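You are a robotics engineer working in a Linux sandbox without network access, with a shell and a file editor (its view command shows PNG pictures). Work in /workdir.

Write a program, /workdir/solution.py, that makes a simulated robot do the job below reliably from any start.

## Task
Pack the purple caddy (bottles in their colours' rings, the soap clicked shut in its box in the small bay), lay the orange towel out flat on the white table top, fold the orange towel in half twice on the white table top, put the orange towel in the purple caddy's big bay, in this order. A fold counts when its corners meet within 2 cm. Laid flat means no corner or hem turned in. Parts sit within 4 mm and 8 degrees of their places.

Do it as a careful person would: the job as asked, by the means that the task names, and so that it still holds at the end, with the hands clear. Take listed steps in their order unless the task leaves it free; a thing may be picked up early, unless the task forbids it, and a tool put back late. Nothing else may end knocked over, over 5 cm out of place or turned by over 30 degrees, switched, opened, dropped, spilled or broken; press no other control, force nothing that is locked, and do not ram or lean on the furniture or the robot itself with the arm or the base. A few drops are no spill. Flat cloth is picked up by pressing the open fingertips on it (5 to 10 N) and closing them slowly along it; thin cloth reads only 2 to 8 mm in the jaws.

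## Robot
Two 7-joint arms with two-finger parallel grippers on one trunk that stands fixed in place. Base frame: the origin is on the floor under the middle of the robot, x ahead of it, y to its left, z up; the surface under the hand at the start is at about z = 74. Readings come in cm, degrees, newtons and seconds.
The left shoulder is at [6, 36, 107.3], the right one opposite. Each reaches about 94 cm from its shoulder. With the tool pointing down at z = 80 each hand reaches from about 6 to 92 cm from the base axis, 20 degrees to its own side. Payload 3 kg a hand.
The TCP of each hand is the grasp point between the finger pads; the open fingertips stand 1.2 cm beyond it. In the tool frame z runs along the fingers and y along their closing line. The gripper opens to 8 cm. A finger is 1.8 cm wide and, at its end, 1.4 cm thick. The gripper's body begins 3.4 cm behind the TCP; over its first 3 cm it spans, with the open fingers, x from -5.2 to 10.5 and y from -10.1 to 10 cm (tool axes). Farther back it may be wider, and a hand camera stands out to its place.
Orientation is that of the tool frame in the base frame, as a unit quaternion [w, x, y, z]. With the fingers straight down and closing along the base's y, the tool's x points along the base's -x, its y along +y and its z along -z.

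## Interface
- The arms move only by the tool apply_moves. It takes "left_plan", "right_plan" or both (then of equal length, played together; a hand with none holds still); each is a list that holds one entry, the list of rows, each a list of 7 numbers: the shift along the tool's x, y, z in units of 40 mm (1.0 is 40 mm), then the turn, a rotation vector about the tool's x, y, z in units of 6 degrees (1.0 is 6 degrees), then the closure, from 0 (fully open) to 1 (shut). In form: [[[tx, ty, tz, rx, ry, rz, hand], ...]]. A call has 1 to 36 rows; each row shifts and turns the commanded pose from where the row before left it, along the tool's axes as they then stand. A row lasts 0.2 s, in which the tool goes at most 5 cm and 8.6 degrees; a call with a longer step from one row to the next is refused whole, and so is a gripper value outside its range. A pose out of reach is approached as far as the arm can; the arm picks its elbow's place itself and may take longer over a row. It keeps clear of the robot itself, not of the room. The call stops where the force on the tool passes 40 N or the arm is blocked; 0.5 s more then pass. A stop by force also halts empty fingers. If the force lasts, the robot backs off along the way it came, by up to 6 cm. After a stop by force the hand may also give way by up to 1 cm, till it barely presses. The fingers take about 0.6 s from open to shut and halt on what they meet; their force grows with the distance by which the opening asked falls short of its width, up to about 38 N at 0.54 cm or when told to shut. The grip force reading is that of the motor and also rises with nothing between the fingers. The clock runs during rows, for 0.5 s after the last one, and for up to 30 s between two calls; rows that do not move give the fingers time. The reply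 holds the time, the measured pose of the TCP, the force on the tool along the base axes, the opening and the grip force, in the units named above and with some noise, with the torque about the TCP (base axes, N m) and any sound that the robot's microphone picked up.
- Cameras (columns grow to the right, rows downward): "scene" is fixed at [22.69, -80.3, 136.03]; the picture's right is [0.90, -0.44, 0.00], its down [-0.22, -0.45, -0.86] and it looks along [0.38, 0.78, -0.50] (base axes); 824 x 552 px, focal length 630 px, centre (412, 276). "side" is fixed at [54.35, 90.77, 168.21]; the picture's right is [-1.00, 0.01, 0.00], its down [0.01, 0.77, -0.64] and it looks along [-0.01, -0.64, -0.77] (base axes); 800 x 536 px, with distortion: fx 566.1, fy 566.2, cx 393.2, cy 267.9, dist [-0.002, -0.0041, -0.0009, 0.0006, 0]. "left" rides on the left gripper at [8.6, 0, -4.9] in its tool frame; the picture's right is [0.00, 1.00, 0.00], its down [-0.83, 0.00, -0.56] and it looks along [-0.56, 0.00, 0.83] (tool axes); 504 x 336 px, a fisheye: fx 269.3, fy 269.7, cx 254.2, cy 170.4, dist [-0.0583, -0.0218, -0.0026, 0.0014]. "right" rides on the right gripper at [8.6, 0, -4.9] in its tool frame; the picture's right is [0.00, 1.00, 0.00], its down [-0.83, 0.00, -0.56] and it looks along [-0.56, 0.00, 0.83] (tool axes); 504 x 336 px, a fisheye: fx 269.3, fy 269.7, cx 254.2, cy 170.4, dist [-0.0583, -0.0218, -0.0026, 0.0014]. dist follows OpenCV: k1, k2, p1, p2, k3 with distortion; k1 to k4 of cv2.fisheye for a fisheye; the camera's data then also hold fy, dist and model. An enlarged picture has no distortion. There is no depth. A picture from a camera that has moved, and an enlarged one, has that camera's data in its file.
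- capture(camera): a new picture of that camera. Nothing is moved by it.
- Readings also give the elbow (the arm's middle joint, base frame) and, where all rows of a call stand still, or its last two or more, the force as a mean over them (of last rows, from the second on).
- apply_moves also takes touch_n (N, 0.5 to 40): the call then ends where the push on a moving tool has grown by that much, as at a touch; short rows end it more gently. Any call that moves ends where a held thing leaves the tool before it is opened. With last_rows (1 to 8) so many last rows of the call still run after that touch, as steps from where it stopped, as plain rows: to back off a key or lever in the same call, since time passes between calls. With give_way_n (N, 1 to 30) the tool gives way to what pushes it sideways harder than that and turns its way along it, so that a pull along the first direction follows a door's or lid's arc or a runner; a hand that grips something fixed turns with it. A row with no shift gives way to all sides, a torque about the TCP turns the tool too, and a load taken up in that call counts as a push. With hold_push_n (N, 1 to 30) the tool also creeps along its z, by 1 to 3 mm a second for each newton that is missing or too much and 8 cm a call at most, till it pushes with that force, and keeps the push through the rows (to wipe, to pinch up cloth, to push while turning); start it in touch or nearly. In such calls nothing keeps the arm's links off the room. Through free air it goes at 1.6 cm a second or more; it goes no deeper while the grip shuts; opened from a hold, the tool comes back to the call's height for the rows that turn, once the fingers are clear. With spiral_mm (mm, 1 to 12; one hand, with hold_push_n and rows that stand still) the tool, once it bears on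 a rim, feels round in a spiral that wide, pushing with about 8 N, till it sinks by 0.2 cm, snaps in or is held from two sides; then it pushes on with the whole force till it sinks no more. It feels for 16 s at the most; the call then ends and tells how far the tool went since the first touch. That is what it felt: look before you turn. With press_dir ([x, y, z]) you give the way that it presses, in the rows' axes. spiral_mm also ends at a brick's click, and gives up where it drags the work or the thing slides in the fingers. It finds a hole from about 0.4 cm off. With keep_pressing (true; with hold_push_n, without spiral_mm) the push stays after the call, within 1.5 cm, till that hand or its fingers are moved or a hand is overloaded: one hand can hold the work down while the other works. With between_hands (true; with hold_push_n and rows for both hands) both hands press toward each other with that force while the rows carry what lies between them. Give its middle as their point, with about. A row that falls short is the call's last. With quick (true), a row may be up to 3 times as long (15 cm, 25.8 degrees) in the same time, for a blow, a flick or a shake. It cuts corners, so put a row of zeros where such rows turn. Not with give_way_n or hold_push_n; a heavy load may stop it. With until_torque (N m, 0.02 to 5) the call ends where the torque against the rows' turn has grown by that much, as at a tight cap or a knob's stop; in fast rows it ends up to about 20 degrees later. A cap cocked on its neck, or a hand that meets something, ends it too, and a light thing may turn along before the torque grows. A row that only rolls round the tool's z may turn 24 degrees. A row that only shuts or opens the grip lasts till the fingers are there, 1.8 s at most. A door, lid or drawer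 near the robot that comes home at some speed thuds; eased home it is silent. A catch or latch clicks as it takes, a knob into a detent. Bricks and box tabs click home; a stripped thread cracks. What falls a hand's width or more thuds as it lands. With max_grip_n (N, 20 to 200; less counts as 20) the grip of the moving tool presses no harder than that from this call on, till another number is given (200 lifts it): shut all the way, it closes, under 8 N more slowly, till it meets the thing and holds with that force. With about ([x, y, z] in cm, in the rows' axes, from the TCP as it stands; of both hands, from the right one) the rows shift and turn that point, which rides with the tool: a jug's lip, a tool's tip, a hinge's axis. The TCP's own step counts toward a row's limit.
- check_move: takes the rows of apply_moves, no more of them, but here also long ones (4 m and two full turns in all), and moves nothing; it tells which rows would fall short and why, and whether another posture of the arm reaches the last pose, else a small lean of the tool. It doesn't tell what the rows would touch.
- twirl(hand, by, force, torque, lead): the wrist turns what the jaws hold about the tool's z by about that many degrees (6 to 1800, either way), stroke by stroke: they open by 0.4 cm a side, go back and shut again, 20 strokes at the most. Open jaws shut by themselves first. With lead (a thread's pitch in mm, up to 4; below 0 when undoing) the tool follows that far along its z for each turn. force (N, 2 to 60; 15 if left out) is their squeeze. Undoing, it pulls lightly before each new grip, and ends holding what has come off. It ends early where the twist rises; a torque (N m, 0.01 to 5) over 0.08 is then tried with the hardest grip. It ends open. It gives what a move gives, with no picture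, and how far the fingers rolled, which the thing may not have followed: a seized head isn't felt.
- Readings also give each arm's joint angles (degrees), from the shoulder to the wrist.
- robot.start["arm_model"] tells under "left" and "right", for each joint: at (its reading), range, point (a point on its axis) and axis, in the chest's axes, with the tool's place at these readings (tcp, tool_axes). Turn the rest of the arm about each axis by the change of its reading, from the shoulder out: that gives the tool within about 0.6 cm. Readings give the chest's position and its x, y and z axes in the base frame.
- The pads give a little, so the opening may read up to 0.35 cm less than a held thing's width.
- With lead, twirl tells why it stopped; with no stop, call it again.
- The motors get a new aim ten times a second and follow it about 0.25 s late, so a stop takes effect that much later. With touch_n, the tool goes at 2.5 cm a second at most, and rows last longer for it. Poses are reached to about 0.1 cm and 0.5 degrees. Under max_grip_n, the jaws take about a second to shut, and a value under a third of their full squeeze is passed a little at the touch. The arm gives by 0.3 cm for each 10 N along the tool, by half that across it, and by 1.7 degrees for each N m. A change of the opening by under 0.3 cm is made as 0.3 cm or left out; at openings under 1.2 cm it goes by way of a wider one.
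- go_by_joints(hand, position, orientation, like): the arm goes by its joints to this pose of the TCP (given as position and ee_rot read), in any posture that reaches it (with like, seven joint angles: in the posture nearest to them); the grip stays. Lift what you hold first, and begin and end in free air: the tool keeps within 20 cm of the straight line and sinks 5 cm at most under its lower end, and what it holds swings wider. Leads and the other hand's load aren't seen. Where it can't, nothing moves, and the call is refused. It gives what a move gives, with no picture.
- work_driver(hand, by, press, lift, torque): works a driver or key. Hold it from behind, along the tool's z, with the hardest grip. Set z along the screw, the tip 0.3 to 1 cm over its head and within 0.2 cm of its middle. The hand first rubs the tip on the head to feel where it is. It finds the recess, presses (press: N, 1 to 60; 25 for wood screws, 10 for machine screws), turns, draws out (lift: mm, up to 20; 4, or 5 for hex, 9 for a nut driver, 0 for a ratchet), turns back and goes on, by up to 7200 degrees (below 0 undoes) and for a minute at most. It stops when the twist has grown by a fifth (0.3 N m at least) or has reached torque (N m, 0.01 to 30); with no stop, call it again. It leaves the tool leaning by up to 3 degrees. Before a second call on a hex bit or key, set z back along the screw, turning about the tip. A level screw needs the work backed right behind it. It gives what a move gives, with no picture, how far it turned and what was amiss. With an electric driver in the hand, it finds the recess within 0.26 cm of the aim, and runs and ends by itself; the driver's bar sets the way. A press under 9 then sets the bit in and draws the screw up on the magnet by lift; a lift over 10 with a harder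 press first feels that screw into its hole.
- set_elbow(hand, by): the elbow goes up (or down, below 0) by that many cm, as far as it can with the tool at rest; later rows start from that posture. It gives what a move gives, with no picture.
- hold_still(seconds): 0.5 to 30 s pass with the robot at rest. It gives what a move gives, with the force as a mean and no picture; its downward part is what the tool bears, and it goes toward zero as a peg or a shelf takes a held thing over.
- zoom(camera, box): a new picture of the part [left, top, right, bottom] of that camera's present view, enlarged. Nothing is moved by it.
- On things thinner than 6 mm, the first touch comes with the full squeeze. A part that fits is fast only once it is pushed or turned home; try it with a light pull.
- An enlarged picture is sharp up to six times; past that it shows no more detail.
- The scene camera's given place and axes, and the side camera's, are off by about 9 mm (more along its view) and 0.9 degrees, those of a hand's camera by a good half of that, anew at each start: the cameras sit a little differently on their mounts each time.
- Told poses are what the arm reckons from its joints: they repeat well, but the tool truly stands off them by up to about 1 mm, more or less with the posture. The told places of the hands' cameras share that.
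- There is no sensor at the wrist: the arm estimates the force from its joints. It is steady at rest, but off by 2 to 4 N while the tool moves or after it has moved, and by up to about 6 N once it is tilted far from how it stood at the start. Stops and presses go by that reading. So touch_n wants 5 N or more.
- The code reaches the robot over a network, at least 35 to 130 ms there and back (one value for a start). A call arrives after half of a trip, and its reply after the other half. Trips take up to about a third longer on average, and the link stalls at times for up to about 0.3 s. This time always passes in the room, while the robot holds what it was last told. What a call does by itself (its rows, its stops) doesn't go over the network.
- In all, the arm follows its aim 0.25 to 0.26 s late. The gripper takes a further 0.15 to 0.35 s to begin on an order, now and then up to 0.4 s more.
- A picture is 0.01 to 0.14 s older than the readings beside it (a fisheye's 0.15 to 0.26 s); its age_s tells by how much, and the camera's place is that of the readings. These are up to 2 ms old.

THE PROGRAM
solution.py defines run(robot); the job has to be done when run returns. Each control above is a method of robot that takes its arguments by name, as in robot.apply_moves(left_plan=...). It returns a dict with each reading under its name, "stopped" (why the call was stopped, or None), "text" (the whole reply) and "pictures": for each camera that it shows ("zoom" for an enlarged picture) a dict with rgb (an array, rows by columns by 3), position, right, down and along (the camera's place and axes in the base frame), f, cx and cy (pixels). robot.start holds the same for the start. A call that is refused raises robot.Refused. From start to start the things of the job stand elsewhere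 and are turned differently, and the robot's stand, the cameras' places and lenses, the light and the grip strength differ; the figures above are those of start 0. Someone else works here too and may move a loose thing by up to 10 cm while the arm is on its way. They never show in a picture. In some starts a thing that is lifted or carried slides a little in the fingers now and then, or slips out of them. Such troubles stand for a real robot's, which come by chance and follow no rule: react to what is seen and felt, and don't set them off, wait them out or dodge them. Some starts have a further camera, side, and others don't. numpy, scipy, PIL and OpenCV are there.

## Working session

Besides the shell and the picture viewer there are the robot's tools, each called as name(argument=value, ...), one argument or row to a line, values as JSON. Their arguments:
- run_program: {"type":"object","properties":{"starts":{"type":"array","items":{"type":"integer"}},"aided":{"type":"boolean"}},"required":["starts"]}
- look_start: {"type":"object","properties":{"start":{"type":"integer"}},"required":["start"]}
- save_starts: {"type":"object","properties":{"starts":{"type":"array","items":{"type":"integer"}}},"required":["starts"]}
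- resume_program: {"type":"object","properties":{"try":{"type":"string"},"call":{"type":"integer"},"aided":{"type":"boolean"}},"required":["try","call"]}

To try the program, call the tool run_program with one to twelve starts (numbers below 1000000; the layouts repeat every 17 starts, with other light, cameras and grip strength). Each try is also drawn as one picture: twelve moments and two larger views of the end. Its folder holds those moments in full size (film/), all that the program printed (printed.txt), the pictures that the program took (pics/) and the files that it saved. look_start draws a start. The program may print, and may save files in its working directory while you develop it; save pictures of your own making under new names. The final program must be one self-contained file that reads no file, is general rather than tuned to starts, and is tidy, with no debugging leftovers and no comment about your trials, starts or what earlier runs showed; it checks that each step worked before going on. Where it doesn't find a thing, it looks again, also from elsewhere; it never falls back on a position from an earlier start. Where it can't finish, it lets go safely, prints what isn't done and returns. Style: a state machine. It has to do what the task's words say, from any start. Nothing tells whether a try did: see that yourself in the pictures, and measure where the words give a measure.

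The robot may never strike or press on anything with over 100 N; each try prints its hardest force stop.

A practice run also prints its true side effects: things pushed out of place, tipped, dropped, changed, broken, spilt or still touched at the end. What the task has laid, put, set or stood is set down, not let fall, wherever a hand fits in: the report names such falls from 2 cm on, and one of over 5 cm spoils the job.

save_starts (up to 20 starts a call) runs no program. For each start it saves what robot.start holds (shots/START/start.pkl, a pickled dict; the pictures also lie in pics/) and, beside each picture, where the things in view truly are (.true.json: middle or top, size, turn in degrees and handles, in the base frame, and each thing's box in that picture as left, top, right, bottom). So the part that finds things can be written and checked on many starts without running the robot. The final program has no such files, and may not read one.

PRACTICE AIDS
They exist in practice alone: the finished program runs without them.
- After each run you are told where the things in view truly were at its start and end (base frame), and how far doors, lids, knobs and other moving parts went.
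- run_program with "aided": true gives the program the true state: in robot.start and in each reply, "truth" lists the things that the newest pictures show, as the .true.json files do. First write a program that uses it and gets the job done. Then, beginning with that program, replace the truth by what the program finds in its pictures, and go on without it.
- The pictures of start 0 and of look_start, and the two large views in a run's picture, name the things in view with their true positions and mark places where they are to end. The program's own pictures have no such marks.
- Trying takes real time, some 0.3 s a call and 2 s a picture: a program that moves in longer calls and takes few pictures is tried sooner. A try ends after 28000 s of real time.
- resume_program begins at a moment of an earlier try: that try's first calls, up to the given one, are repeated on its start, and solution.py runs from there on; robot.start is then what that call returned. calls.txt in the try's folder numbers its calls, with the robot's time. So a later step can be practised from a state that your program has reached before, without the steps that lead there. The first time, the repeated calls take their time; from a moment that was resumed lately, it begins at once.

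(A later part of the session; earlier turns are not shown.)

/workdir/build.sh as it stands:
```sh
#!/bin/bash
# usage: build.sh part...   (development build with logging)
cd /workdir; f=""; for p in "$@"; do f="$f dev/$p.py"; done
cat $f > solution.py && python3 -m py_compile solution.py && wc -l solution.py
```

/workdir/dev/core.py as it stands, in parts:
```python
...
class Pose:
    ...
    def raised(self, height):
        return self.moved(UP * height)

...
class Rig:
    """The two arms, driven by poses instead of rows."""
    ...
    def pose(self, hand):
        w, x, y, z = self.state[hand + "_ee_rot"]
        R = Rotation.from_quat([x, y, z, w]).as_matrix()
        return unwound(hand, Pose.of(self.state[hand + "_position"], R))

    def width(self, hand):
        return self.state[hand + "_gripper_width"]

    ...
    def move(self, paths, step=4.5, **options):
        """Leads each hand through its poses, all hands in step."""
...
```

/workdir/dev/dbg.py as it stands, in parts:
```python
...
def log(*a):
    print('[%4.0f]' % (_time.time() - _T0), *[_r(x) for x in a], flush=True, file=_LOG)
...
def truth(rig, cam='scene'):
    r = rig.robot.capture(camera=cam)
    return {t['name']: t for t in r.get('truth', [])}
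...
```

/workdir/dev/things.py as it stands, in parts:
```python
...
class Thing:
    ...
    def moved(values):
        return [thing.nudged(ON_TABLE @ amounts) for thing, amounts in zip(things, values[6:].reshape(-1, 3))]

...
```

```bash
cd /workdir && cat > dev/x_run2.py <<'E'

def run(robot):
    rig = Rig(robot); h='right'
    def show(tag):
        t = truth(rig, h).get('shampoo bottle'); q = rig.pose(h)
        log(tag, rig.state['time_s'], q.p, 'rel', np.array(t['centre']) - q.p, 'tilt', t['tilt'], 'w', rig.width(h), rig.state[h+'_gripper_force'], rig.state['stopped'])
    rig.opening[h] = 0.
    show('start')
    for k in range(14):
        s = rig.move({h: rig.aim[h].raised(1.0)}, 1.0); show(str(s))
    for k in range(6):
        s = rig.move({h: rig.aim[h].moved([0, -4., 0])}, 2.0); show(str(s))
E
./build.sh core view dbg x_run2
```

```text
457 solution.py
```

resume_program(
  try="runs/025_start4",
  call=72,
  aided=true,
)

```text
start 4: the program ran to its end; ended at 160 s after 41 calls; force stops 0; side effects: bc shampoo is still touched; picture: runs/026_start4/film.png
truly, at the start (base frame, cm): soap box middle [52.9, 30.5, 75.8], turned -3.0 degrees; soap bar middle [49.6, 18.1, 75.7], turned 48.0 degrees; shampoo bottle middle [42.7, 28.8, 79.5], turned -7.0 degrees; rinse bottle middle [40.2, 13.9, 79.5], turned -143.0 degrees; soap box lid middle [69.7, 23.2, 75.3], turned 7.0 degrees; orange towel middle [60.4, -3.1, 76.7], its own corners [[58.3, 9.2, 74.8], [62.1, -1.6, 74.3], [66.6, -15.4, 74.4], [55.4, -2.2, 74.3]], 22% lying open; white table top top [68.5, -7.5, 74.0], turned -90.0 degrees; purple caddy's big bay top [61.4, -40.0, 74.5], turned -90.0 degrees; bath caddy middle [58.0, -40.0, 76.9], turned -90.0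 degrees; floor fan vanes middle [68.8, 61.9, 99.0], turned to 0.0 degrees (shut 0.0, open 180.0)
truly, at the end (base frame, cm): soap box middle [52.9, 30.5, 75.8], turned -3.0 degrees; soap bar middle [49.6, 18.1, 75.7], turned 48.0 degrees; shampoo bottle middle [42.6, 4.8, 90.0], turned -3.0 degrees; rinse bottle middle [41.6, -48.1, 80.0], turned 151.0 degrees; soap box lid middle [69.7, 23.2, 75.3], turned 7.0 degrees; orange towel middle [60.4, -3.1, 76.7], its own corners [[58.3, 9.2, 74.8], [62.1, -1.6, 74.3], [66.6, -15.4, 74.4], [55.4, -2.2, 74.3]], 22% lying open; white table top top [68.5, -7.5, 74.0], turned -90.0 degrees; purple caddy's big bay top [61.4, -40.0, 74.5], turned -90.0 degrees
truly, parts that move: floor fan vanes turns from 0 (shut) to 180 (open) degrees: 0 at the start, 0 to 0 on the way, 0 at the end
```

```bash
cd /workdir && cat runs/026_start4/log.txt | cut -c1-200
```

```text
[  74] start 139.4 [42.61, 28.76, 82.08] rel [-0.01, 0.04, -2.58] tilt 0 w 3.93 32.1 None
[  75] None 140.3 [42.63, 28.74, 83.03] rel [-0.03, 0.06, -2.53] tilt 0 w 3.93 31.6 None
[  77] None 141.3 [42.58, 28.74, 84.12] rel [0.02, 0.06, -2.62] tilt 0 w 3.93 32.3 None
[  78] None 142.3 [42.59, 28.76, 85.12] rel [0.01, 0.04, -5.62] tilt 0 w 3.89 0.0 None
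[  80] None 143.3 [42.64, 28.75, 86.05] rel [-0.04, 0.05, -5.55] tilt 0 w 2.31 31.4 None
[  82] None 144.2 [42.6, 28.77, 87.08] rel [0.0, 0.03, -5.68] tilt 0 w 2.31 31.8 None
[  83] None 145.2 [42.59, 28.74, 88.11] rel [0.01, 0.06, -5.61] tilt 0 w 2.31 32.2 None
[  85] None 146.2 [42.57, 28.76, 89.01] rel [-0.07, 0.04, -5.61] tilt 0 w 2.31 32.0 None
[  86] None 147.2 [42.59, 28.78, 90.05] rel [-0.09, 0.02, -6.05] tilt 0 w 2.31 32.3 None
[  88] None 148.2 [42.62, 28.73, 91.07] rel [-0.02, -0.03, -6.07] tilt 0 w 2.28 32.0 None
[  89] None 149.1 [42.63, 28.75, 92.08] rel [-0.03, 0.05, -6.08] tilt 0 w 2.28 32.3 None
[  91] None 150.1 [42.62, 28.74, 92.98] rel [-0.02, -0.04, -5.98] tilt 0 w 2.28 32.0 None
[  92] None 151.1 [42.64, 28.73, 94.05] rel [-0.04, 0.07, -6.05] tilt 0 w 2.28 32.2 None
[  94] None 152.1 [42.61, 28.75, 95.02] rel [-0.01, 0.05, -6.02] tilt 0 w 2.28 31.6 None
[  96] None 153.1 [42.62, 28.73, 96.02] rel [-0.02, 0.07, -6.02] tilt 0 w 2.28 32.3 None
[  97] None 154.2 [42.61, 24.76, 96.02] rel [-0.01, 0.04, -6.02] tilt 0 w 2.28 31.6 None
[  99] None 155.4 [42.54, 20.78, 96.06] rel [-0.04, 0.02, -6.06] tilt 0 w 2.28 31.8 None
[ 101] None 156.5 [42.57, 16.74, 96.0] rel [0.03, 0.06, -6.0] tilt 0 w 2.28 32.1 None
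[ 102] None 157.7 [42.6, 12.78, 96.04] rel [0.0, 0.02, -6.04] tilt 0 w 2.28 31.6 None
[ 104] None 158.9 [42.66, 8.74, 96.05] rel [-0.06, 0.06, -6.05] tilt 0 w 2.28 32.1 None
[ 106] None 160.0 [42.61, 4.79, 96.04] rel [-0.01, 0.01, -6.04] tilt 0 w 2.28 31.9 None
```

```bash
cd /workdir && ls && wc -l *.py && cat build.sh && cat core.py
```

```text
__pycache__
build.sh
dev
lib.py
mont.py
pics
runs
shots
solution.py
start0
summ.py
   13 lib.py
   13 mont.py
  457 solution.py
   10 summ.py
  493 total
#!/bin/bash
# usage: build.sh part...   (development build with logging)
cd /workdir; f=""; for p in "$@"; do f="$f dev/$p.py"; done
cat $f > solution.py && python3 -m py_compile solution.py && wc -l solution.pycat: core.py: No such file or directory
```

```bash
cd /workdir && cat view.py things.py
```

```text
cat: view.py: No such file or directory
cat: things.py: No such file or directory
```

```bash
cd /workdir/dev && wc -l *.py && cat core.py
```

```text
   53 base0.py
  273 core.py
   24 dbg.py
  141 hands.py
  112 packing.py
  116 plan.py
  112 survey.py
  209 things.py
  148 view.py
  111 view_old.py
   84 world.py
  100 x_cloth.py
   60 x_pack.py
   15 x_run.py
   12 x_run2.py
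 1570 total
"""Pack the caddy, then spread, fold and stow the towel.

Lengths are in cm and angles in degrees, in the robot's base frame.
"""
from dataclasses import dataclass, field, replace

import cv2
import numpy as np
from scipy import ndimage
from scipy.optimize import least_squares
from scipy.spatial.transform import Rotation

HANDS = ("left", "right")
SIDE = {"left": 1.0, "right": -1.0}
OTHER = {"left": "right", "right": "left"}
SHOULDER = {h: np.array([6.0, 36.0 * SIDE[h], 107.3]) for h in HANDS}
TABLE_Z = 74.0
TIP = 1.2                    # the fingertips stand this far beyond the TCP
FULL_OPENING = 8.0
UP = np.array([0.0, 0.0, 1.0])
FINGERS_DOWN = np.diag([-1.0, 1.0, -1.0])


class Setback(Exception):
    """A step did not work; the state machine looks again and goes on from there."""


# ---------------------------------------------------------------- geometry

def unit(v):
    v = np.asarray(v, float)
    return v / max(np.linalg.norm(v), 1e-9)


def norm(v):
    return float(np.linalg.norm(v))


def heading(v):
    return float(np.degrees(np.arctan2(v[1], v[0])))


def direction(angle):
    return np.array([np.cos(np.radians(angle)), np.sin(np.radians(angle))])


def wrap(angle, period=360.0):
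    return (angle + period / 2) % period - period / 2


def at(xy, z):
    return np.array([xy[0], xy[1], z], float)


def turn(rotvec):
    return Rotation.from_rotvec(np.asarray(rotvec, float), degrees=True).as_matrix()


def turn_z(angle):
    return turn([0.0, 0.0, angle])


@dataclass(frozen=True)
class Pose:
    """A tool pose: place, turn about the vertical, and the way the fingertips lean."""
    p: np.ndarray
    yaw: float = 0.0
    lean: np.ndarray = field(default_factory=lambda: np.zeros(2))

    @property
    def R(self):
        return turn([self.lean[1], -self.lean[0], 0.0]) @ turn_z(self.yaw) @ FINGERS_DOWN

    @staticmethod
    def of(p, R):
        z = R[:, 2]
        lean = unit(z[:2]) * np.degrees(np.arctan2(norm(z[:2]), -z[2]))
        level = turn([lean[1], -lean[0], 0.0]).T @ R
        return Pose(np.array(p, float), heading(-level[:, 0]), lean)

    def moved(self, shift):
        return replace(self, p=self.p + shift)

    def raised(self, height):
        return self.moved(UP * height)

    def at_height(self, z):
        return replace(self, p=at(self.p, z))

    def toward(self, other, s):
        return Pose(self.p + s * (other.p - self.p), self.yaw + s * (other.yaw - self.yaw),
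                    self.lean + s * (other.lean - self.lean))


def wrist_roll(hand, pose):
    """The tool's turn, counted from the middle of the last joint's range."""
    middle = heading(pose.p - 20.7 * pose.R[:, 2] - SHOULDER[hand]) - 45.0 * SIDE[hand]
    return wrap(pose.yaw - middle), middle


def unwound(hand, pose):
    roll, middle = wrist_roll(hand, pose)
    return replace(pose, yaw=middle + roll)


def reach_margin(hand, pose):
    """How easily the arm takes this pose, in cm; below zero it does not."""
    z = pose.R[:, 2]
    back = SHOULDER[hand] - (pose.p - 20.7 * z)
    along = back @ z
    span = np.hypot(norm(back - along * z) - 8.8, along)
    across_trunk = -SIDE[hand] * heading(-back)
    return min(70.5 - span, (span - 14.0) / 3.0, (68.0 - across_trunk) / 2.0, (160.0 - abs(wrist_roll(hand, pose)[0])) / 3.0)


def leaned_out(hand, p, yaw, least=2.0):
    """A pose at p for carrying cloth: fingers down, or leaned away from the shoulder to get there."""
    away = unit((np.asarray(p) - SHOULDER[hand])[:2])
    poses = [Pose(np.array(p, float), yaw, away * angle) for angle in range(0, 50, 5)]
    return next((q for q in poses if reach_margin(hand, q) >= least), poses[-1])


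# ------------------------------------------------------------------- robot

class Arm:
    """The joints of one arm, after the model that the robot gives of itself."""

    def __init__(self, hand, model, chest):
        self.hand, self.rest, self.limits = hand, np.array(model["at"]), np.array(model["range"])
        self.axes = np.array([unit(axis) for axis in model["axis"]])
        self.points = np.array(model["point"] + [model["tcp"]]) + chest
        self.tool = Rotation.from_matrix(np.array(model["tool_axes"]).T).as_matrix()

    def forward(self, joints):
        """The tool's place and axes, and their rates with the joints."""
        R, axes, points = np.eye(3), [], [self.points[0]]
        turns = turn(self.axes * (joints - self.rest)[:, None])
        for axis, step, link in zip(self.axes, turns, np.diff(self.points, axis=0)):
            axes.append(R @ axis)
            R = R @ step
            points.append(points[-1] + R @ link)
        rates = np.cross(axes, points[-1] - np.array(points[:-1]))
        return points[-1], R @ self.tool, np.hstack([rates / 30.0, axes]).T

    def posture(self, pose):
        """Joint angles for this pose with the elbow up and the arm as little twisted as can be."""
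        pose, side = unwound(self.hand, pose), SIDE[self.hand]
        azimuth = heading(pose.p - 20.7 * pose.R[:, 2] - SHOULDER[self.hand])
        joints = np.array([-side * azimuth, 20.0, 0.0, 110.0, 0.0, 50.0, side * (pose.yaw - azimuth)])
        twist = np.diag([0.0, 0.0, 0.01, 0.0, 0.01, 0.0, 0.0])
        for _ in range(25):
            p, R, rates = self.forward(joints)
            error = np.r_[(pose.p - p) / 30.0, Rotation.from_matrix(pose.R @ R.T).as_rotvec()]
            change = np.linalg.lstsq(np.vstack([rates, twist, 0.02 * np.eye(7)]),
                                     np.r_[error, -twist @ np.radians(joints), np.zeros(7)], rcond=None)[0]
            joints = joints + np.degrees(change) * min(1.0, 0.4 / max(abs(change).max(), 1e-9))
        return joints


class Rig:
    """The two arms, driven by poses instead of rows."""

    def __init__(self, robot):
        self.robot = robot
        self.state = dict(robot.start)
        self.opening = {h: FULL_OPENING if self.width(h) > 1.5 else 0.0 for h in HANDS}
        self.aim = {h: self.pose(h) for h in HANDS}
        self.sounds = ""
        self.mounts = {h: np.zeros(6) for h in HANDS}
        self.arms = {h: Arm(h, robot.start["arm_model"][h], robot.start["chest position"]) for h in HANDS}

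    def pose(self, hand):
        w, x, y, z = self.state[hand + "_ee_rot"]
        R = Rotation.from_quat([x, y, z, w]).as_matrix()
        return unwound(hand, Pose.of(self.state[hand + "_position"], R))

    def width(self, hand):
        return self.state[hand + "_gripper_width"]

    def joints(self, hand):
        return np.array(self.state[hand + "_joint angles"])

    def force(self, hand):
        return np.array(self.state[hand + "_force"])

    def note(self, reply):
        self.state.update(reply)
        self.sounds += " ".join(line for line in reply["text"].lower().splitlines() if line.startswith("heard"))
        return reply

    def row(self, hand, a, b):
        Ra = a.R
        spin = Rotation.from_matrix(Ra.T @ b.R).as_rotvec(degrees=True)
        closure = 1.0 - self.opening[hand] / FULL_OPENING
        return [float(v) for v in (*(Ra.T @ (b.p - a.p) / 4.0), *(spin / 6.0), closure)]

    def play(self, plans, **options):
        """Runs the rows; returns why they stopped early, or None."""
        for first in range(0, len(next(iter(plans.values()))), 36):
            rows = {h + "_plan": [plan[first:first + 36]] for h, plan in plans.items()}
            reply = self.note(self.robot.apply_moves(**rows, **options))
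            if reply["stopped"]:
                return reply["stopped"]
        return None

    def move(self, paths, step=4.5, **options):
        """Leads each hand through its poses, all hands in step."""
        paths = {h: [unwound(h, q) for q in (path if isinstance(path, list) else [path])]
                 for h, path in paths.items()}
        now = {h: self.aim[h] for h in paths}
        plans = {h: [] for h in paths}
        for k in range(len(next(iter(paths.values())))):
            count = max(max(norm(path[k].p - now[h].p) / step,
                            np.hypot(path[k].yaw - now[h].yaw, norm(path[k].lean - now[h].lean)) / 8.0)
                        for h, path in paths.items())
            count = max(1, int(np.ceil(count)))
            for h, path in paths.items():
                line = [now[h].toward(path[k], i / count) for i in range(count + 1)]
                plans[h] += [self.row(h, a, b) for a, b in zip(line, line[1:])]
                now[h] = path[k]
        stopped = self.play(plans, **options)
        for h in paths:
            reached = self.pose(h)
            arrived = not stopped and norm(reached.p - now[h].p) < 0.6
            self.aim[h] = now[h] if arrived and "hold_push_n" not in options else reached
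        return stopped

    def go(self, paths, step=4.5, **options):
        """A move through free air that has to arrive."""
        stopped = self.move(paths, step, **options)
        for h, path in paths.items():
            goal = path[-1] if isinstance(path, list) else path
            if stopped or norm(self.pose(h).p - goal.p) > 1.5:
                raise Setback(f"the {h} hand did not get to {np.round(goal.p, 1)}: {stopped}")

    def untwist(self, hand, tolerance=20.0):
        """Brings the arm, which winds up on its ways, back to its plain posture. Only in free air."""
        pose = self.aim[hand]
        plain = self.arms[hand].posture(pose)
        if abs(plain - self.joints(hand)).max() > tolerance:
            x, y, z, w = Rotation.from_matrix(pose.R).as_quat()
            try:
                self.note(self.robot.go_by_joints(hand=hand, position=pose.p.tolist(),
                                                  orientation=[w, x, y, z], like=plain.tolist()))
            except self.robot.Refused as refusal:
                print(f"the {hand} arm keeps its posture: {refusal}")

    def settle(self, hand, goal):
        """Takes out what is left between the tool and its goal."""
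        for _ in range(2):
            error = goal.p - self.pose(hand).p
            if norm(error) < 0.04:
                break
            self.move({hand: replace(goal, p=self.aim[hand].p + error)})

    def grip(self, openings, rows=1, **options):
        """Drives the jaws to these openings, spread over so many rows."""
        plans = {}
        for h, opening in openings.items():
            steps = np.linspace(self.opening[h] if opening < self.opening[h] else self.width(h),
                                opening, rows + 1)[1:].clip(0.0, FULL_OPENING)
            plans[h] = [[0.0] * 6 + [float(1.0 - w / FULL_OPENING)] for w in steps]
            self.opening[h] = opening
        self.play(plans, **options)

    def wait(self, seconds):
        self.note(self.robot.hold_still(seconds=seconds))

    def look(self, hand):
        """A picture from this hand's camera, taken once the arm has come to rest."""
        self.wait(0.5)
        picture = self.note(self.robot.capture(camera=hand))["pictures"][hand]
        return View(picture, self.mounts[hand], self.width(hand))
```

```bash
cd /workdir/dev && cat view.py things.py
```

```text
# ---------------------------------------------------------------- pictures

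# colour: middle hue, spread of hue, least saturation
COLOURS = {"orange": (27, 11, 0.36), "pink": (333, 23, 0.17), "yellow": (52, 13, 0.22),
           "purple": (257, 25, 0.17), "green": (170, 22, 0.25), "red": (3, 12, 0.38)}


class View:
    """One picture with its camera. `mount` corrects the camera's told place and axes;
    `opening` is that of the fingers which stand in a hand's picture."""

    def __init__(self, picture, mount=np.zeros(6), opening=None):
        self.opening = opening
        self.focal = np.array([picture["f"], picture.get("fy", picture["f"])], float)
        self.centre = np.array([picture["cx"], picture["cy"]], float)
        self.fisheye = np.array(picture["dist"][:4]) if picture.get("model") == "fisheye" else None
        axes = np.array([picture["right"], picture["down"], picture["along"]], float).T
        self.told = np.array(picture["position"], float), Rotation.from_matrix(axes).as_matrix()
        self.remount(mount)
        smooth = cv2.GaussianBlur(picture["rgb"].astype(np.float32), (0, 0), 0.7)
        self.rgb = smooth / self.tint(picture["rgb"]).astype(np.float32)

    def remount(self, mount):
        self.p = self.told[0] + self.told[1] @ mount[:3]
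        self.R = self.told[1] @ turn(mount[3:])

    @staticmethod
    def tint(rgb):
        """The colour cast of the picture's bright greys, which are mostly the table."""
        pixels = cv2.blur(rgb, (5, 5))[::3, ::3].reshape(-1, 3).astype(float)
        top = pixels.max(axis=1)
        grey = pixels[(np.ptp(pixels, axis=1) < 0.22 * top) & (top < 250) & (top > 40)]
        if len(grey) < 50:
            return np.ones(3)
        grey = grey[grey.sum(axis=1) >= np.median(grey.sum(axis=1))]
        return np.median(grey / grey.mean(axis=1, keepdims=True), axis=0)

    def local(self, points):
        return (np.asarray(points, float) - self.p) @ self.R

    def project(self, points):
        """The pixels of these points of the room, and which of them are in sight."""
        local = self.local(points)
        slopes = local[..., :2] / np.maximum(local[..., 2:], 1e-3)
        seen = local[..., 2] > 1.0
        if self.opening is not None:
            between_fingers = (abs(slopes[..., 0]) < (self.opening - 1.2) / 19.0) & (slopes[..., 1] < 0.5)
            seen &= between_fingers | (slopes[..., 1] < 0.28)
        if self.fisheye is not None:
            radius = np.maximum(np.linalg.norm(slopes, axis=-1, keepdims=True), 1e-9)
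            angle = np.arctan(radius)
            slopes = slopes / radius * angle * np.polyval(np.r_[self.fisheye[::-1], 1.0], angle ** 2)
            seen &= angle[..., 0] < 1.0
        pixels = slopes * self.focal + self.centre
        return pixels, seen & ((pixels > 1.0) & (pixels < np.array(self.rgb.shape[1::-1]) - 2.0)).all(axis=-1)


class Chart:
    """What one view shows of a plane, laid out as a grid of cells between two corners."""

    def __init__(self, view, low, high, cell=0.2, origin=UP * TABLE_Z, axes=np.eye(3)):
        self.view, self.low, self.cell, self.origin, self.axes = view, np.array(low, float), cell, origin, axes
        x, y = np.meshgrid(np.arange(low[0], high[0], cell), np.arange(low[1], high[1], cell), indexing="ij")
        self.xy = np.stack([x, y], axis=-1)
        pixels, self.seen = view.project(self.points(self.xy))
        self.seen[[0, -1]] = self.seen[:, [0, -1]] = False
        self.rgb = cv2.remap(view.rgb, pixels.clip(-9.0, 9999.0).astype(np.float32), None, cv2.INTER_LINEAR)
        self.hue, self.saturation, self.brightness = cv2.split(cv2.cvtColor(self.rgb, cv2.COLOR_RGB2HSV))

    @staticmethod
    def facing(view, centre, radius):
        """The chart round a point, square to the line of sight."""
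        back = unit(view.p - centre)
        across = unit(np.cross(view.R[:, 1], back))
        cell = max(norm(view.p - centre) / view.focal[0] / 1.3, radius / 250.0)
        return Chart(view, [-radius] * 2, [radius] * 2, cell, centre, np.array([across, np.cross(back, across), back]))

    def points(self, xy):
        return self.origin + xy @ self.axes[:2]

    def cast(self, points):
        """Where these points of the room show on the chart."""
        eye, rays = self.axes @ (self.view.p - self.origin), (points - self.view.p) @ self.axes.T
        return eye[:2] - rays[..., :2] * eye[2] / np.minimum(rays[..., 2:], -0.1)

    def disc(self, radius):
        size = 2 * max(1, int(round(radius / self.cell))) + 1
        return cv2.getStructuringElement(cv2.MORPH_ELLIPSE, (size, size))

    def grown(self, mask, radius):
        """The mask with its border moved out by that radius, and by one cell at least."""
        distance = cv2.distanceTransform((~mask).astype(np.uint8), cv2.DIST_L2, cv2.DIST_MASK_PRECISE)
        return distance <= max(1.2, radius / self.cell)

    def mask(self, colour, speck=0.2):
        middle, spread, least = COLOURS[colour]
        mask = (abs(wrap(self.hue - middle)) < spread) & (self.saturation > least) & (self.brightness > 15)
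        return self.grown(~self.grown(~(mask & self.seen), speck), speck)

    def parts(self, mask, gap, least):
        """The mask's parts of at least that area, largest first; gaps up to that width are bridged."""
        labels, count = ndimage.label(self.grown(mask, gap / 2))
        areas = np.bincount(labels[mask], minlength=count + 1) * self.cell ** 2
        return [mask & (labels == k) for k in np.argsort(-areas) if k and areas[k] >= least]

    def cells(self, xy):
        index = np.round((np.asarray(xy) - self.low) / self.cell).astype(int)
        return tuple(np.moveaxis(index.clip(0, np.array(self.seen.shape) - 1), -1, 0))

    def border(self, mask):
        contours, _ = cv2.findContours(mask.astype(np.uint8), cv2.RETR_EXTERNAL, cv2.CHAIN_APPROX_NONE)
        return np.concatenate(contours)[:, 0, ::-1] * self.cell + self.low

    def inside(self, xy):
        """The cells within the convex hull of these points of the chart."""
        corners = np.round((xy - self.low) / self.cell).clip(-3e4, 3e4).astype(np.int32)[:, ::-1]
        mask = np.zeros(self.seen.shape, np.uint8)
        return cv2.fillConvexPoly(mask, cv2.convexHull(np.ascontiguousarray(corners)), 1) > 0


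BEARINGS = direction(np.arange(0.0, 360.0, 7.5))


class Outline:
    """A patch of a chart as the planes through the camera that touch it, one for each bearing.
    Bearings where the patch is cut off, or where the body `cover` may hide it, are left out."""

    def __init__(self, chart, mask, cover=None):
        self.view = chart.view
        border = chart.border(mask)
        reach = border @ BEARINGS
        cut = chart.grown(~chart.seen, 0.25 + chart.cell)[chart.cells(border)]
        extent = reach.max(axis=0)
        whole = reach[cut].max(axis=0, initial=-np.inf) < extent - 0.3
        self.whole = whole.mean()
        if cover is not None:
            whole &= (chart.cast(cover) @ BEARINGS).max(axis=0) < extent - 0.3
        bearings = BEARINGS.T[whole]
        tips = border[reach.argmax(axis=0)[whole]] + 0.4 * chart.cell * bearings
        normals = np.cross(chart.points(tips) - self.view.p, bearings @ [[0, 1], [-1, 0]] @ chart.axes[:2])
        self.normals = normals / np.linalg.norm(normals, axis=1, keepdims=True) @ self.view.R
        self.weight = 20.0 / max(20.0, norm(chart.origin - self.view.p))

    def misfit(self, points):
        """By how much the body with these points passes the outline, weighted for distance."""
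        return self.weight * (self.view.local(points) @ self.normals.T).max(axis=0)


# ------------------------------------------------------------ rigid things

def solid(*slices):
    """Points round a body given as rounded rectangles: height, from x, to x, half width, corner radius."""
    arcs = direction(np.arange(7.5, 360.0, 15.0)).T
    return np.concatenate([np.column_stack([np.where(arcs[:, 0] > 0, x1 - r, x0 + r) + r * arcs[:, 0],
                                            np.sign(arcs[:, 1]) * (half - r) + r * arcs[:, 1],
                                            np.full(len(arcs), z)]) for z, x0, x1, half, r in slices])


def even(*slices):
    """A solid whose slices lie evenly round its axis: height, half length, half width, corner radius."""
    return solid(*[(z, -length, length, width, r) for z, length, width, r in slices])


def turned(*slices):
    """A round solid: height, radius."""
    return even(*[(z, r, r, r) for z, r in slices])


@dataclass(frozen=True, eq=False)
class Thing:
    """A rigid thing and how it lies. Its origin is the middle of its foot, its x runs along it."""
    name: str
    colour: str
    body: np.ndarray                 # points round the part that has this colour
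    hold: float = 0.0                # the TCP's height over the foot when it is gripped
    cap: np.ndarray = None           # points round a part of another colour
    p: np.ndarray = field(default_factory=lambda: UP * TABLE_Z)
    R: np.ndarray = field(default_factory=lambda: np.eye(3))

    def place(self, points):
        return np.asarray(points, float) @ self.R.T + self.p

    @property
    def points(self):
        return self.place(self.body)

    @property
    def hull(self):
        return self.points if self.cap is None else self.place(np.vstack([self.body, self.cap]))

    @property
    def size(self):
        return np.ptp(self.body, axis=0)

    @property
    def centre(self):
        return self.place(UP * self.size[2] / 2)

    @property
    def yaw(self):
        return heading(self.R[:, 0])

    def standing(self, p, yaw):
        return replace(self, p=np.array(p, float), R=turn_z(yaw))

    def nudged(self, twist):
        """The thing shifted by twist[:3] and turned about its centre by twist[3:]."""
        spin, centre = turn(twist[3:]), self.centre
        return replace(self, p=centre + twist[:3] + spin @ (self.p - centre), R=spin @ self.R)


BOTTLE_BODY = turned((0.0, 1.8), (0.3, 1.97), (7.75, 1.97), (8.6, 1.6))
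BOTTLE_CAP = turned((8.6, 1.3), (11.0, 1.3))
BOTTLES = [Thing(colour + " bottle", colour, BOTTLE_BODY, 8.15, BOTTLE_CAP) for colour in ("red", "green")]
SOAP = Thing("soap", "yellow", even((0.0, 2.55, 1.5, 0.6), (0.66, 3.27, 1.78, 0.86),
                                    (2.87, 3.27, 1.78, 0.86), (3.4, 2.9, 1.2, 0.25)), 3.25)
BOX = Thing("soap box", "pink", even((0.0, 3.94, 2.32, 0.58), (3.6, 4.03, 2.46, 0.64)), 3.0)
LID = Thing("lid", "pink", even((0.0, 4.27, 2.79, 0.68), (2.31, 4.27, 2.79, 0.68), (2.6, 4.12, 2.5, 0.6)), 2.2)
SOAP_SEAT, LID_SEAT = 1.2, 3.2       # heights of the soap and of the shut lid over the box's foot
SHUT_BOX = replace(BOX, body=np.vstack([BOX.body, LID.body + UP * LID_SEAT]), hold=4.5)
CADDY = Thing("caddy", "purple", solid((0.0, -19.71, 19.71, 11.28, 0.72), (3.14, -19.99, 19.99, 11.46, 1.32),
                                       (5.8, -12.75, 17.06, 11.54, 0.05), (5.8, 19.4, 19.81, 10.37, 0.05)))
CADDY_PARTS = [solid((3.14, -20.0, 20.0, 11.5, 1.0)), solid((5.8, 19.4, 19.8, 10.4, 0.05))] + [
    solid((5.8, -12.75, 17.06, 0.2, 0.05)) + [0.0, y, 0.0] for y in (-11.35, 11.35)]
RING_RADIUS, RING_HEIGHT = 2.3, 2.35
RING = turned((0.0, 2.48), (RING_HEIGHT, 2.48))
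RING_PLACES = np.array([[-16.38, -1.87, 0.5], [-16.37, -8.02, 0.5]])
SMALL_BAY, BIG_BAY = np.array([-16.4, 6.25, 0.5]), np.array([3.4, 0.0, 0.5])

ON_TABLE = np.diag([1.0, 1.0, 0.0, 0.0, 0.0, 10.0])[:, [0, 1, 5]]      # the ways that a standing thing moves


def outlines(view, thing, reach, hiders=()):
    """The outlines of the patches in the thing's colour within reach of where it should show, nearest first."""
    if not view.project(thing.points)[1].any():
        return []
    distance, radius = norm(view.p - thing.centre), norm(thing.size) / 2
    chart = Chart.facing(view, thing.centre, min(1.25 * radius + reach, 2.5 * distance))
    for other in hiders:
        if view.project(other.hull)[1].any():
            chart.seen &= ~chart.grown(chart.inside(chart.cast(other.hull)), 0.3)
    expected = chart.inside(chart.cast(thing.points))
    chart.seen &= chart.grown(expected, reach)
    gap = 0.7 if thing.cap is None else 4.5
    parts = chart.parts(chart.mask(thing.colour, 0.0), gap, 0.08 * expected.sum() * chart.cell ** 2)
    parts.sort(key=lambda part: -(part & expected).sum())
    found = [Outline(chart, part, None if thing.cap is None else thing.place(thing.cap)) for part in parts]
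    return [outline for outline in found if len(outline.normals) >= 8]


def robust_fit(misfit, start):
    rough = least_squares(misfit, start, loss="soft_l1", f_scale=0.15, max_nfev=15)
    return least_squares(misfit, rough.x, loss="cauchy", f_scale=0.1, max_nfev=10)


def fitted(thing, seen, ways=ON_TABLE):
    """The thing moved in these ways to where it fits the outlines best, and the mean misfit that is left."""
    def misfit(amounts):
        points = thing.nudged(ways @ amounts).points
        return np.concatenate([outline.misfit(points) for outline in seen] + [0.02 * amounts])
    fit = robust_fit(misfit, np.zeros(ways.shape[1]))
    return thing.nudged(ways @ fit.x), float(np.minimum(abs(fit.fun[:-len(fit.x)]), 0.6).mean())


def fitted_any_way_round(thing, seen):
    turns = (0.0,) if thing.cap is not None else (0.0, 60.0, 120.0)
    return min((fitted(thing.nudged(np.r_[np.zeros(5), angle]), seen) for angle in turns), key=lambda fit: fit[1])


def calibrated(sightings):
    """The mount of one camera and the things' poses, fitted together to the outlines that it took of them."""
    things = list(sightings)
    views = {outline.view for seen in sightings.values() for outline in seen}

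    def moved(values):
        return [thing.nudged(ON_TABLE @ amounts) for thing, amounts in zip(things, values[6:].reshape(-1, 3))]

    def misfit(values):
        for view in views:
            view.remount(values[:6])
        points = [thing.points for thing in moved(values)]
        return np.concatenate([outline.misfit(body) for thing, body in zip(things, points)
                               for outline in sightings[thing]] + [0.2 * values[:6], 0.02 * values[6:]])
    fit = robust_fit(misfit, np.zeros(6 + 3 * len(things)))
    left = misfit(fit.x)[:-len(fit.x)]
    return fit.x[:6], moved(fit.x), float(np.minimum(abs(left), 0.6).mean())


def unevenness(view, thing):
    """How much the brightness varies across the thing: a hollow shows more than a smooth top."""
    chart = Chart.facing(view, thing.centre, norm(thing.size))
    face = ~chart.grown(~chart.inside(chart.cast(thing.points)), 0.6) & chart.seen
    shade = np.log(cv2.GaussianBlur(chart.brightness, (0, 0), 0.15 / chart.cell) + 5.0)
    return float(np.hypot(*np.gradient(shade, chart.cell))[face].mean()) if face.any() else 0.0


def table_edge(charts, axis, side, low, high):
    """Where the bright table top ends beyond the rectangle low..high, along one axis and to one side."""
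    grid = np.moveaxis(charts[0].xy, axis, 0)[::side]
    places, beside = grid[2:-2, 0, axis], grid[0, :, 1 - axis]
    abreast = (beside > low[1 - axis]) & (beside < high[1 - axis])
    shades = [np.where(chart.seen & (chart.saturation < 0.45), np.log(chart.brightness + 5.0), np.nan)
              for chart in charts]
    shades = np.hstack([np.moveaxis(shade, axis, 0)[::side, abreast] for shade in shades])
    steps = shades[:-4] - shades[4:]
    start = high[axis] if side > 0 else low[axis]
    known = (np.isfinite(steps).sum(axis=1) * charts[0].cell > 15.0) & (side * places > side * start)
    if not known.any():
        return start
    places, drop = places[known], np.nanmedian(steps[known], axis=1)
    edges = np.flatnonzero((drop > 0.2) & (drop >= ndimage.maximum_filter1d(drop, 7)))
    return float(places[edges[0]] if len(edges) else places[-1])


def table_round(views, caddy):
    """The near right and the far left corner of the table top that the caddy stands on."""
    low, high = caddy.points[:, :2].min(axis=0) - 2.0, caddy.points[:, :2].max(axis=0) + 2.0
    charts = [Chart(view, low - [20.0, 5.0], high + [35.0, 85.0], 0.3) for view in views]
    high[1] = table_edge(charts, 1, 1, low, high)
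    return (np.array([table_edge(charts, 0, -1, low, high), low[1]]),
            np.array([table_edge(charts, 0, 1, low, high), high[1]]))


def candidates(views, makes, low, high, hiders=()):
    """Where things of one colour stand between two corners, best first, each with the view that shows it."""
    found, area = [], makes[0].size[0] * makes[0].size[1]
    for view in views:
        chart = Chart(view, low - 6.0, high + 6.0, 0.3, UP * (TABLE_Z + makes[0].size[2] / 2))
        for other in hiders:
            chart.seen &= ~chart.grown(chart.inside(chart.cast(other.hull)), 0.5)
        for part in chart.parts(chart.mask(makes[0].colour), 0.6 if makes[0].cap is None else 4.5, 0.3 * area)[:4]:
            for make in makes:
                guess = make.standing(at(chart.xy[part].mean(axis=0), TABLE_Z), 0.0)
                for outline in outlines(view, guess, 0.3 * norm(make.size) + 2.0, hiders)[:1]:
                    thing, misfit = fitted_any_way_round(guess, [outline])
                    misfit /= outline.weight * (1.0 + norm(make.size) / 40.0)
                    if misfit < 0.2 and outline.whole > 0.3 and (thing.p[:2] > low).all() and (thing.p[:2] < high).all():
                        found.append((misfit + 0.3 * (1.0 - outline.whole), thing, view))
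    best = []
    for _, thing, view in sorted(found, key=lambda entry: entry[0]):
        if all(norm(thing.p - other.p) > 4.5 for other, _ in best):
            best.append((thing, view))
    return best


def ring_at(view, colour, expected, reach):
    """The middle of the ring's top within reach of that point, and how much of the ring shows."""
    chart = Chart(view, expected[:2] - reach - 3.0, expected[:2] + reach + 3.0, 0.05, UP * expected[2])
    radius = np.hypot(*np.mgrid[-2.8:2.81:0.05, -2.8:2.81:0.05])
    circle = np.exp(-((radius - RING_RADIUS) / 0.15) ** 2)
    mask = chart.mask(colour, 0.05).astype(np.float32)
    share, strength = (cv2.filter2D(image, -1, circle / circle.sum(), borderType=cv2.BORDER_CONSTANT)
                       for image in (mask, mask * np.sqrt(chart.brightness)))
    peak = np.unravel_index(strength.argmax(), strength.shape)
    return at(chart.xy[peak], expected[2]), float(share[peak])
```

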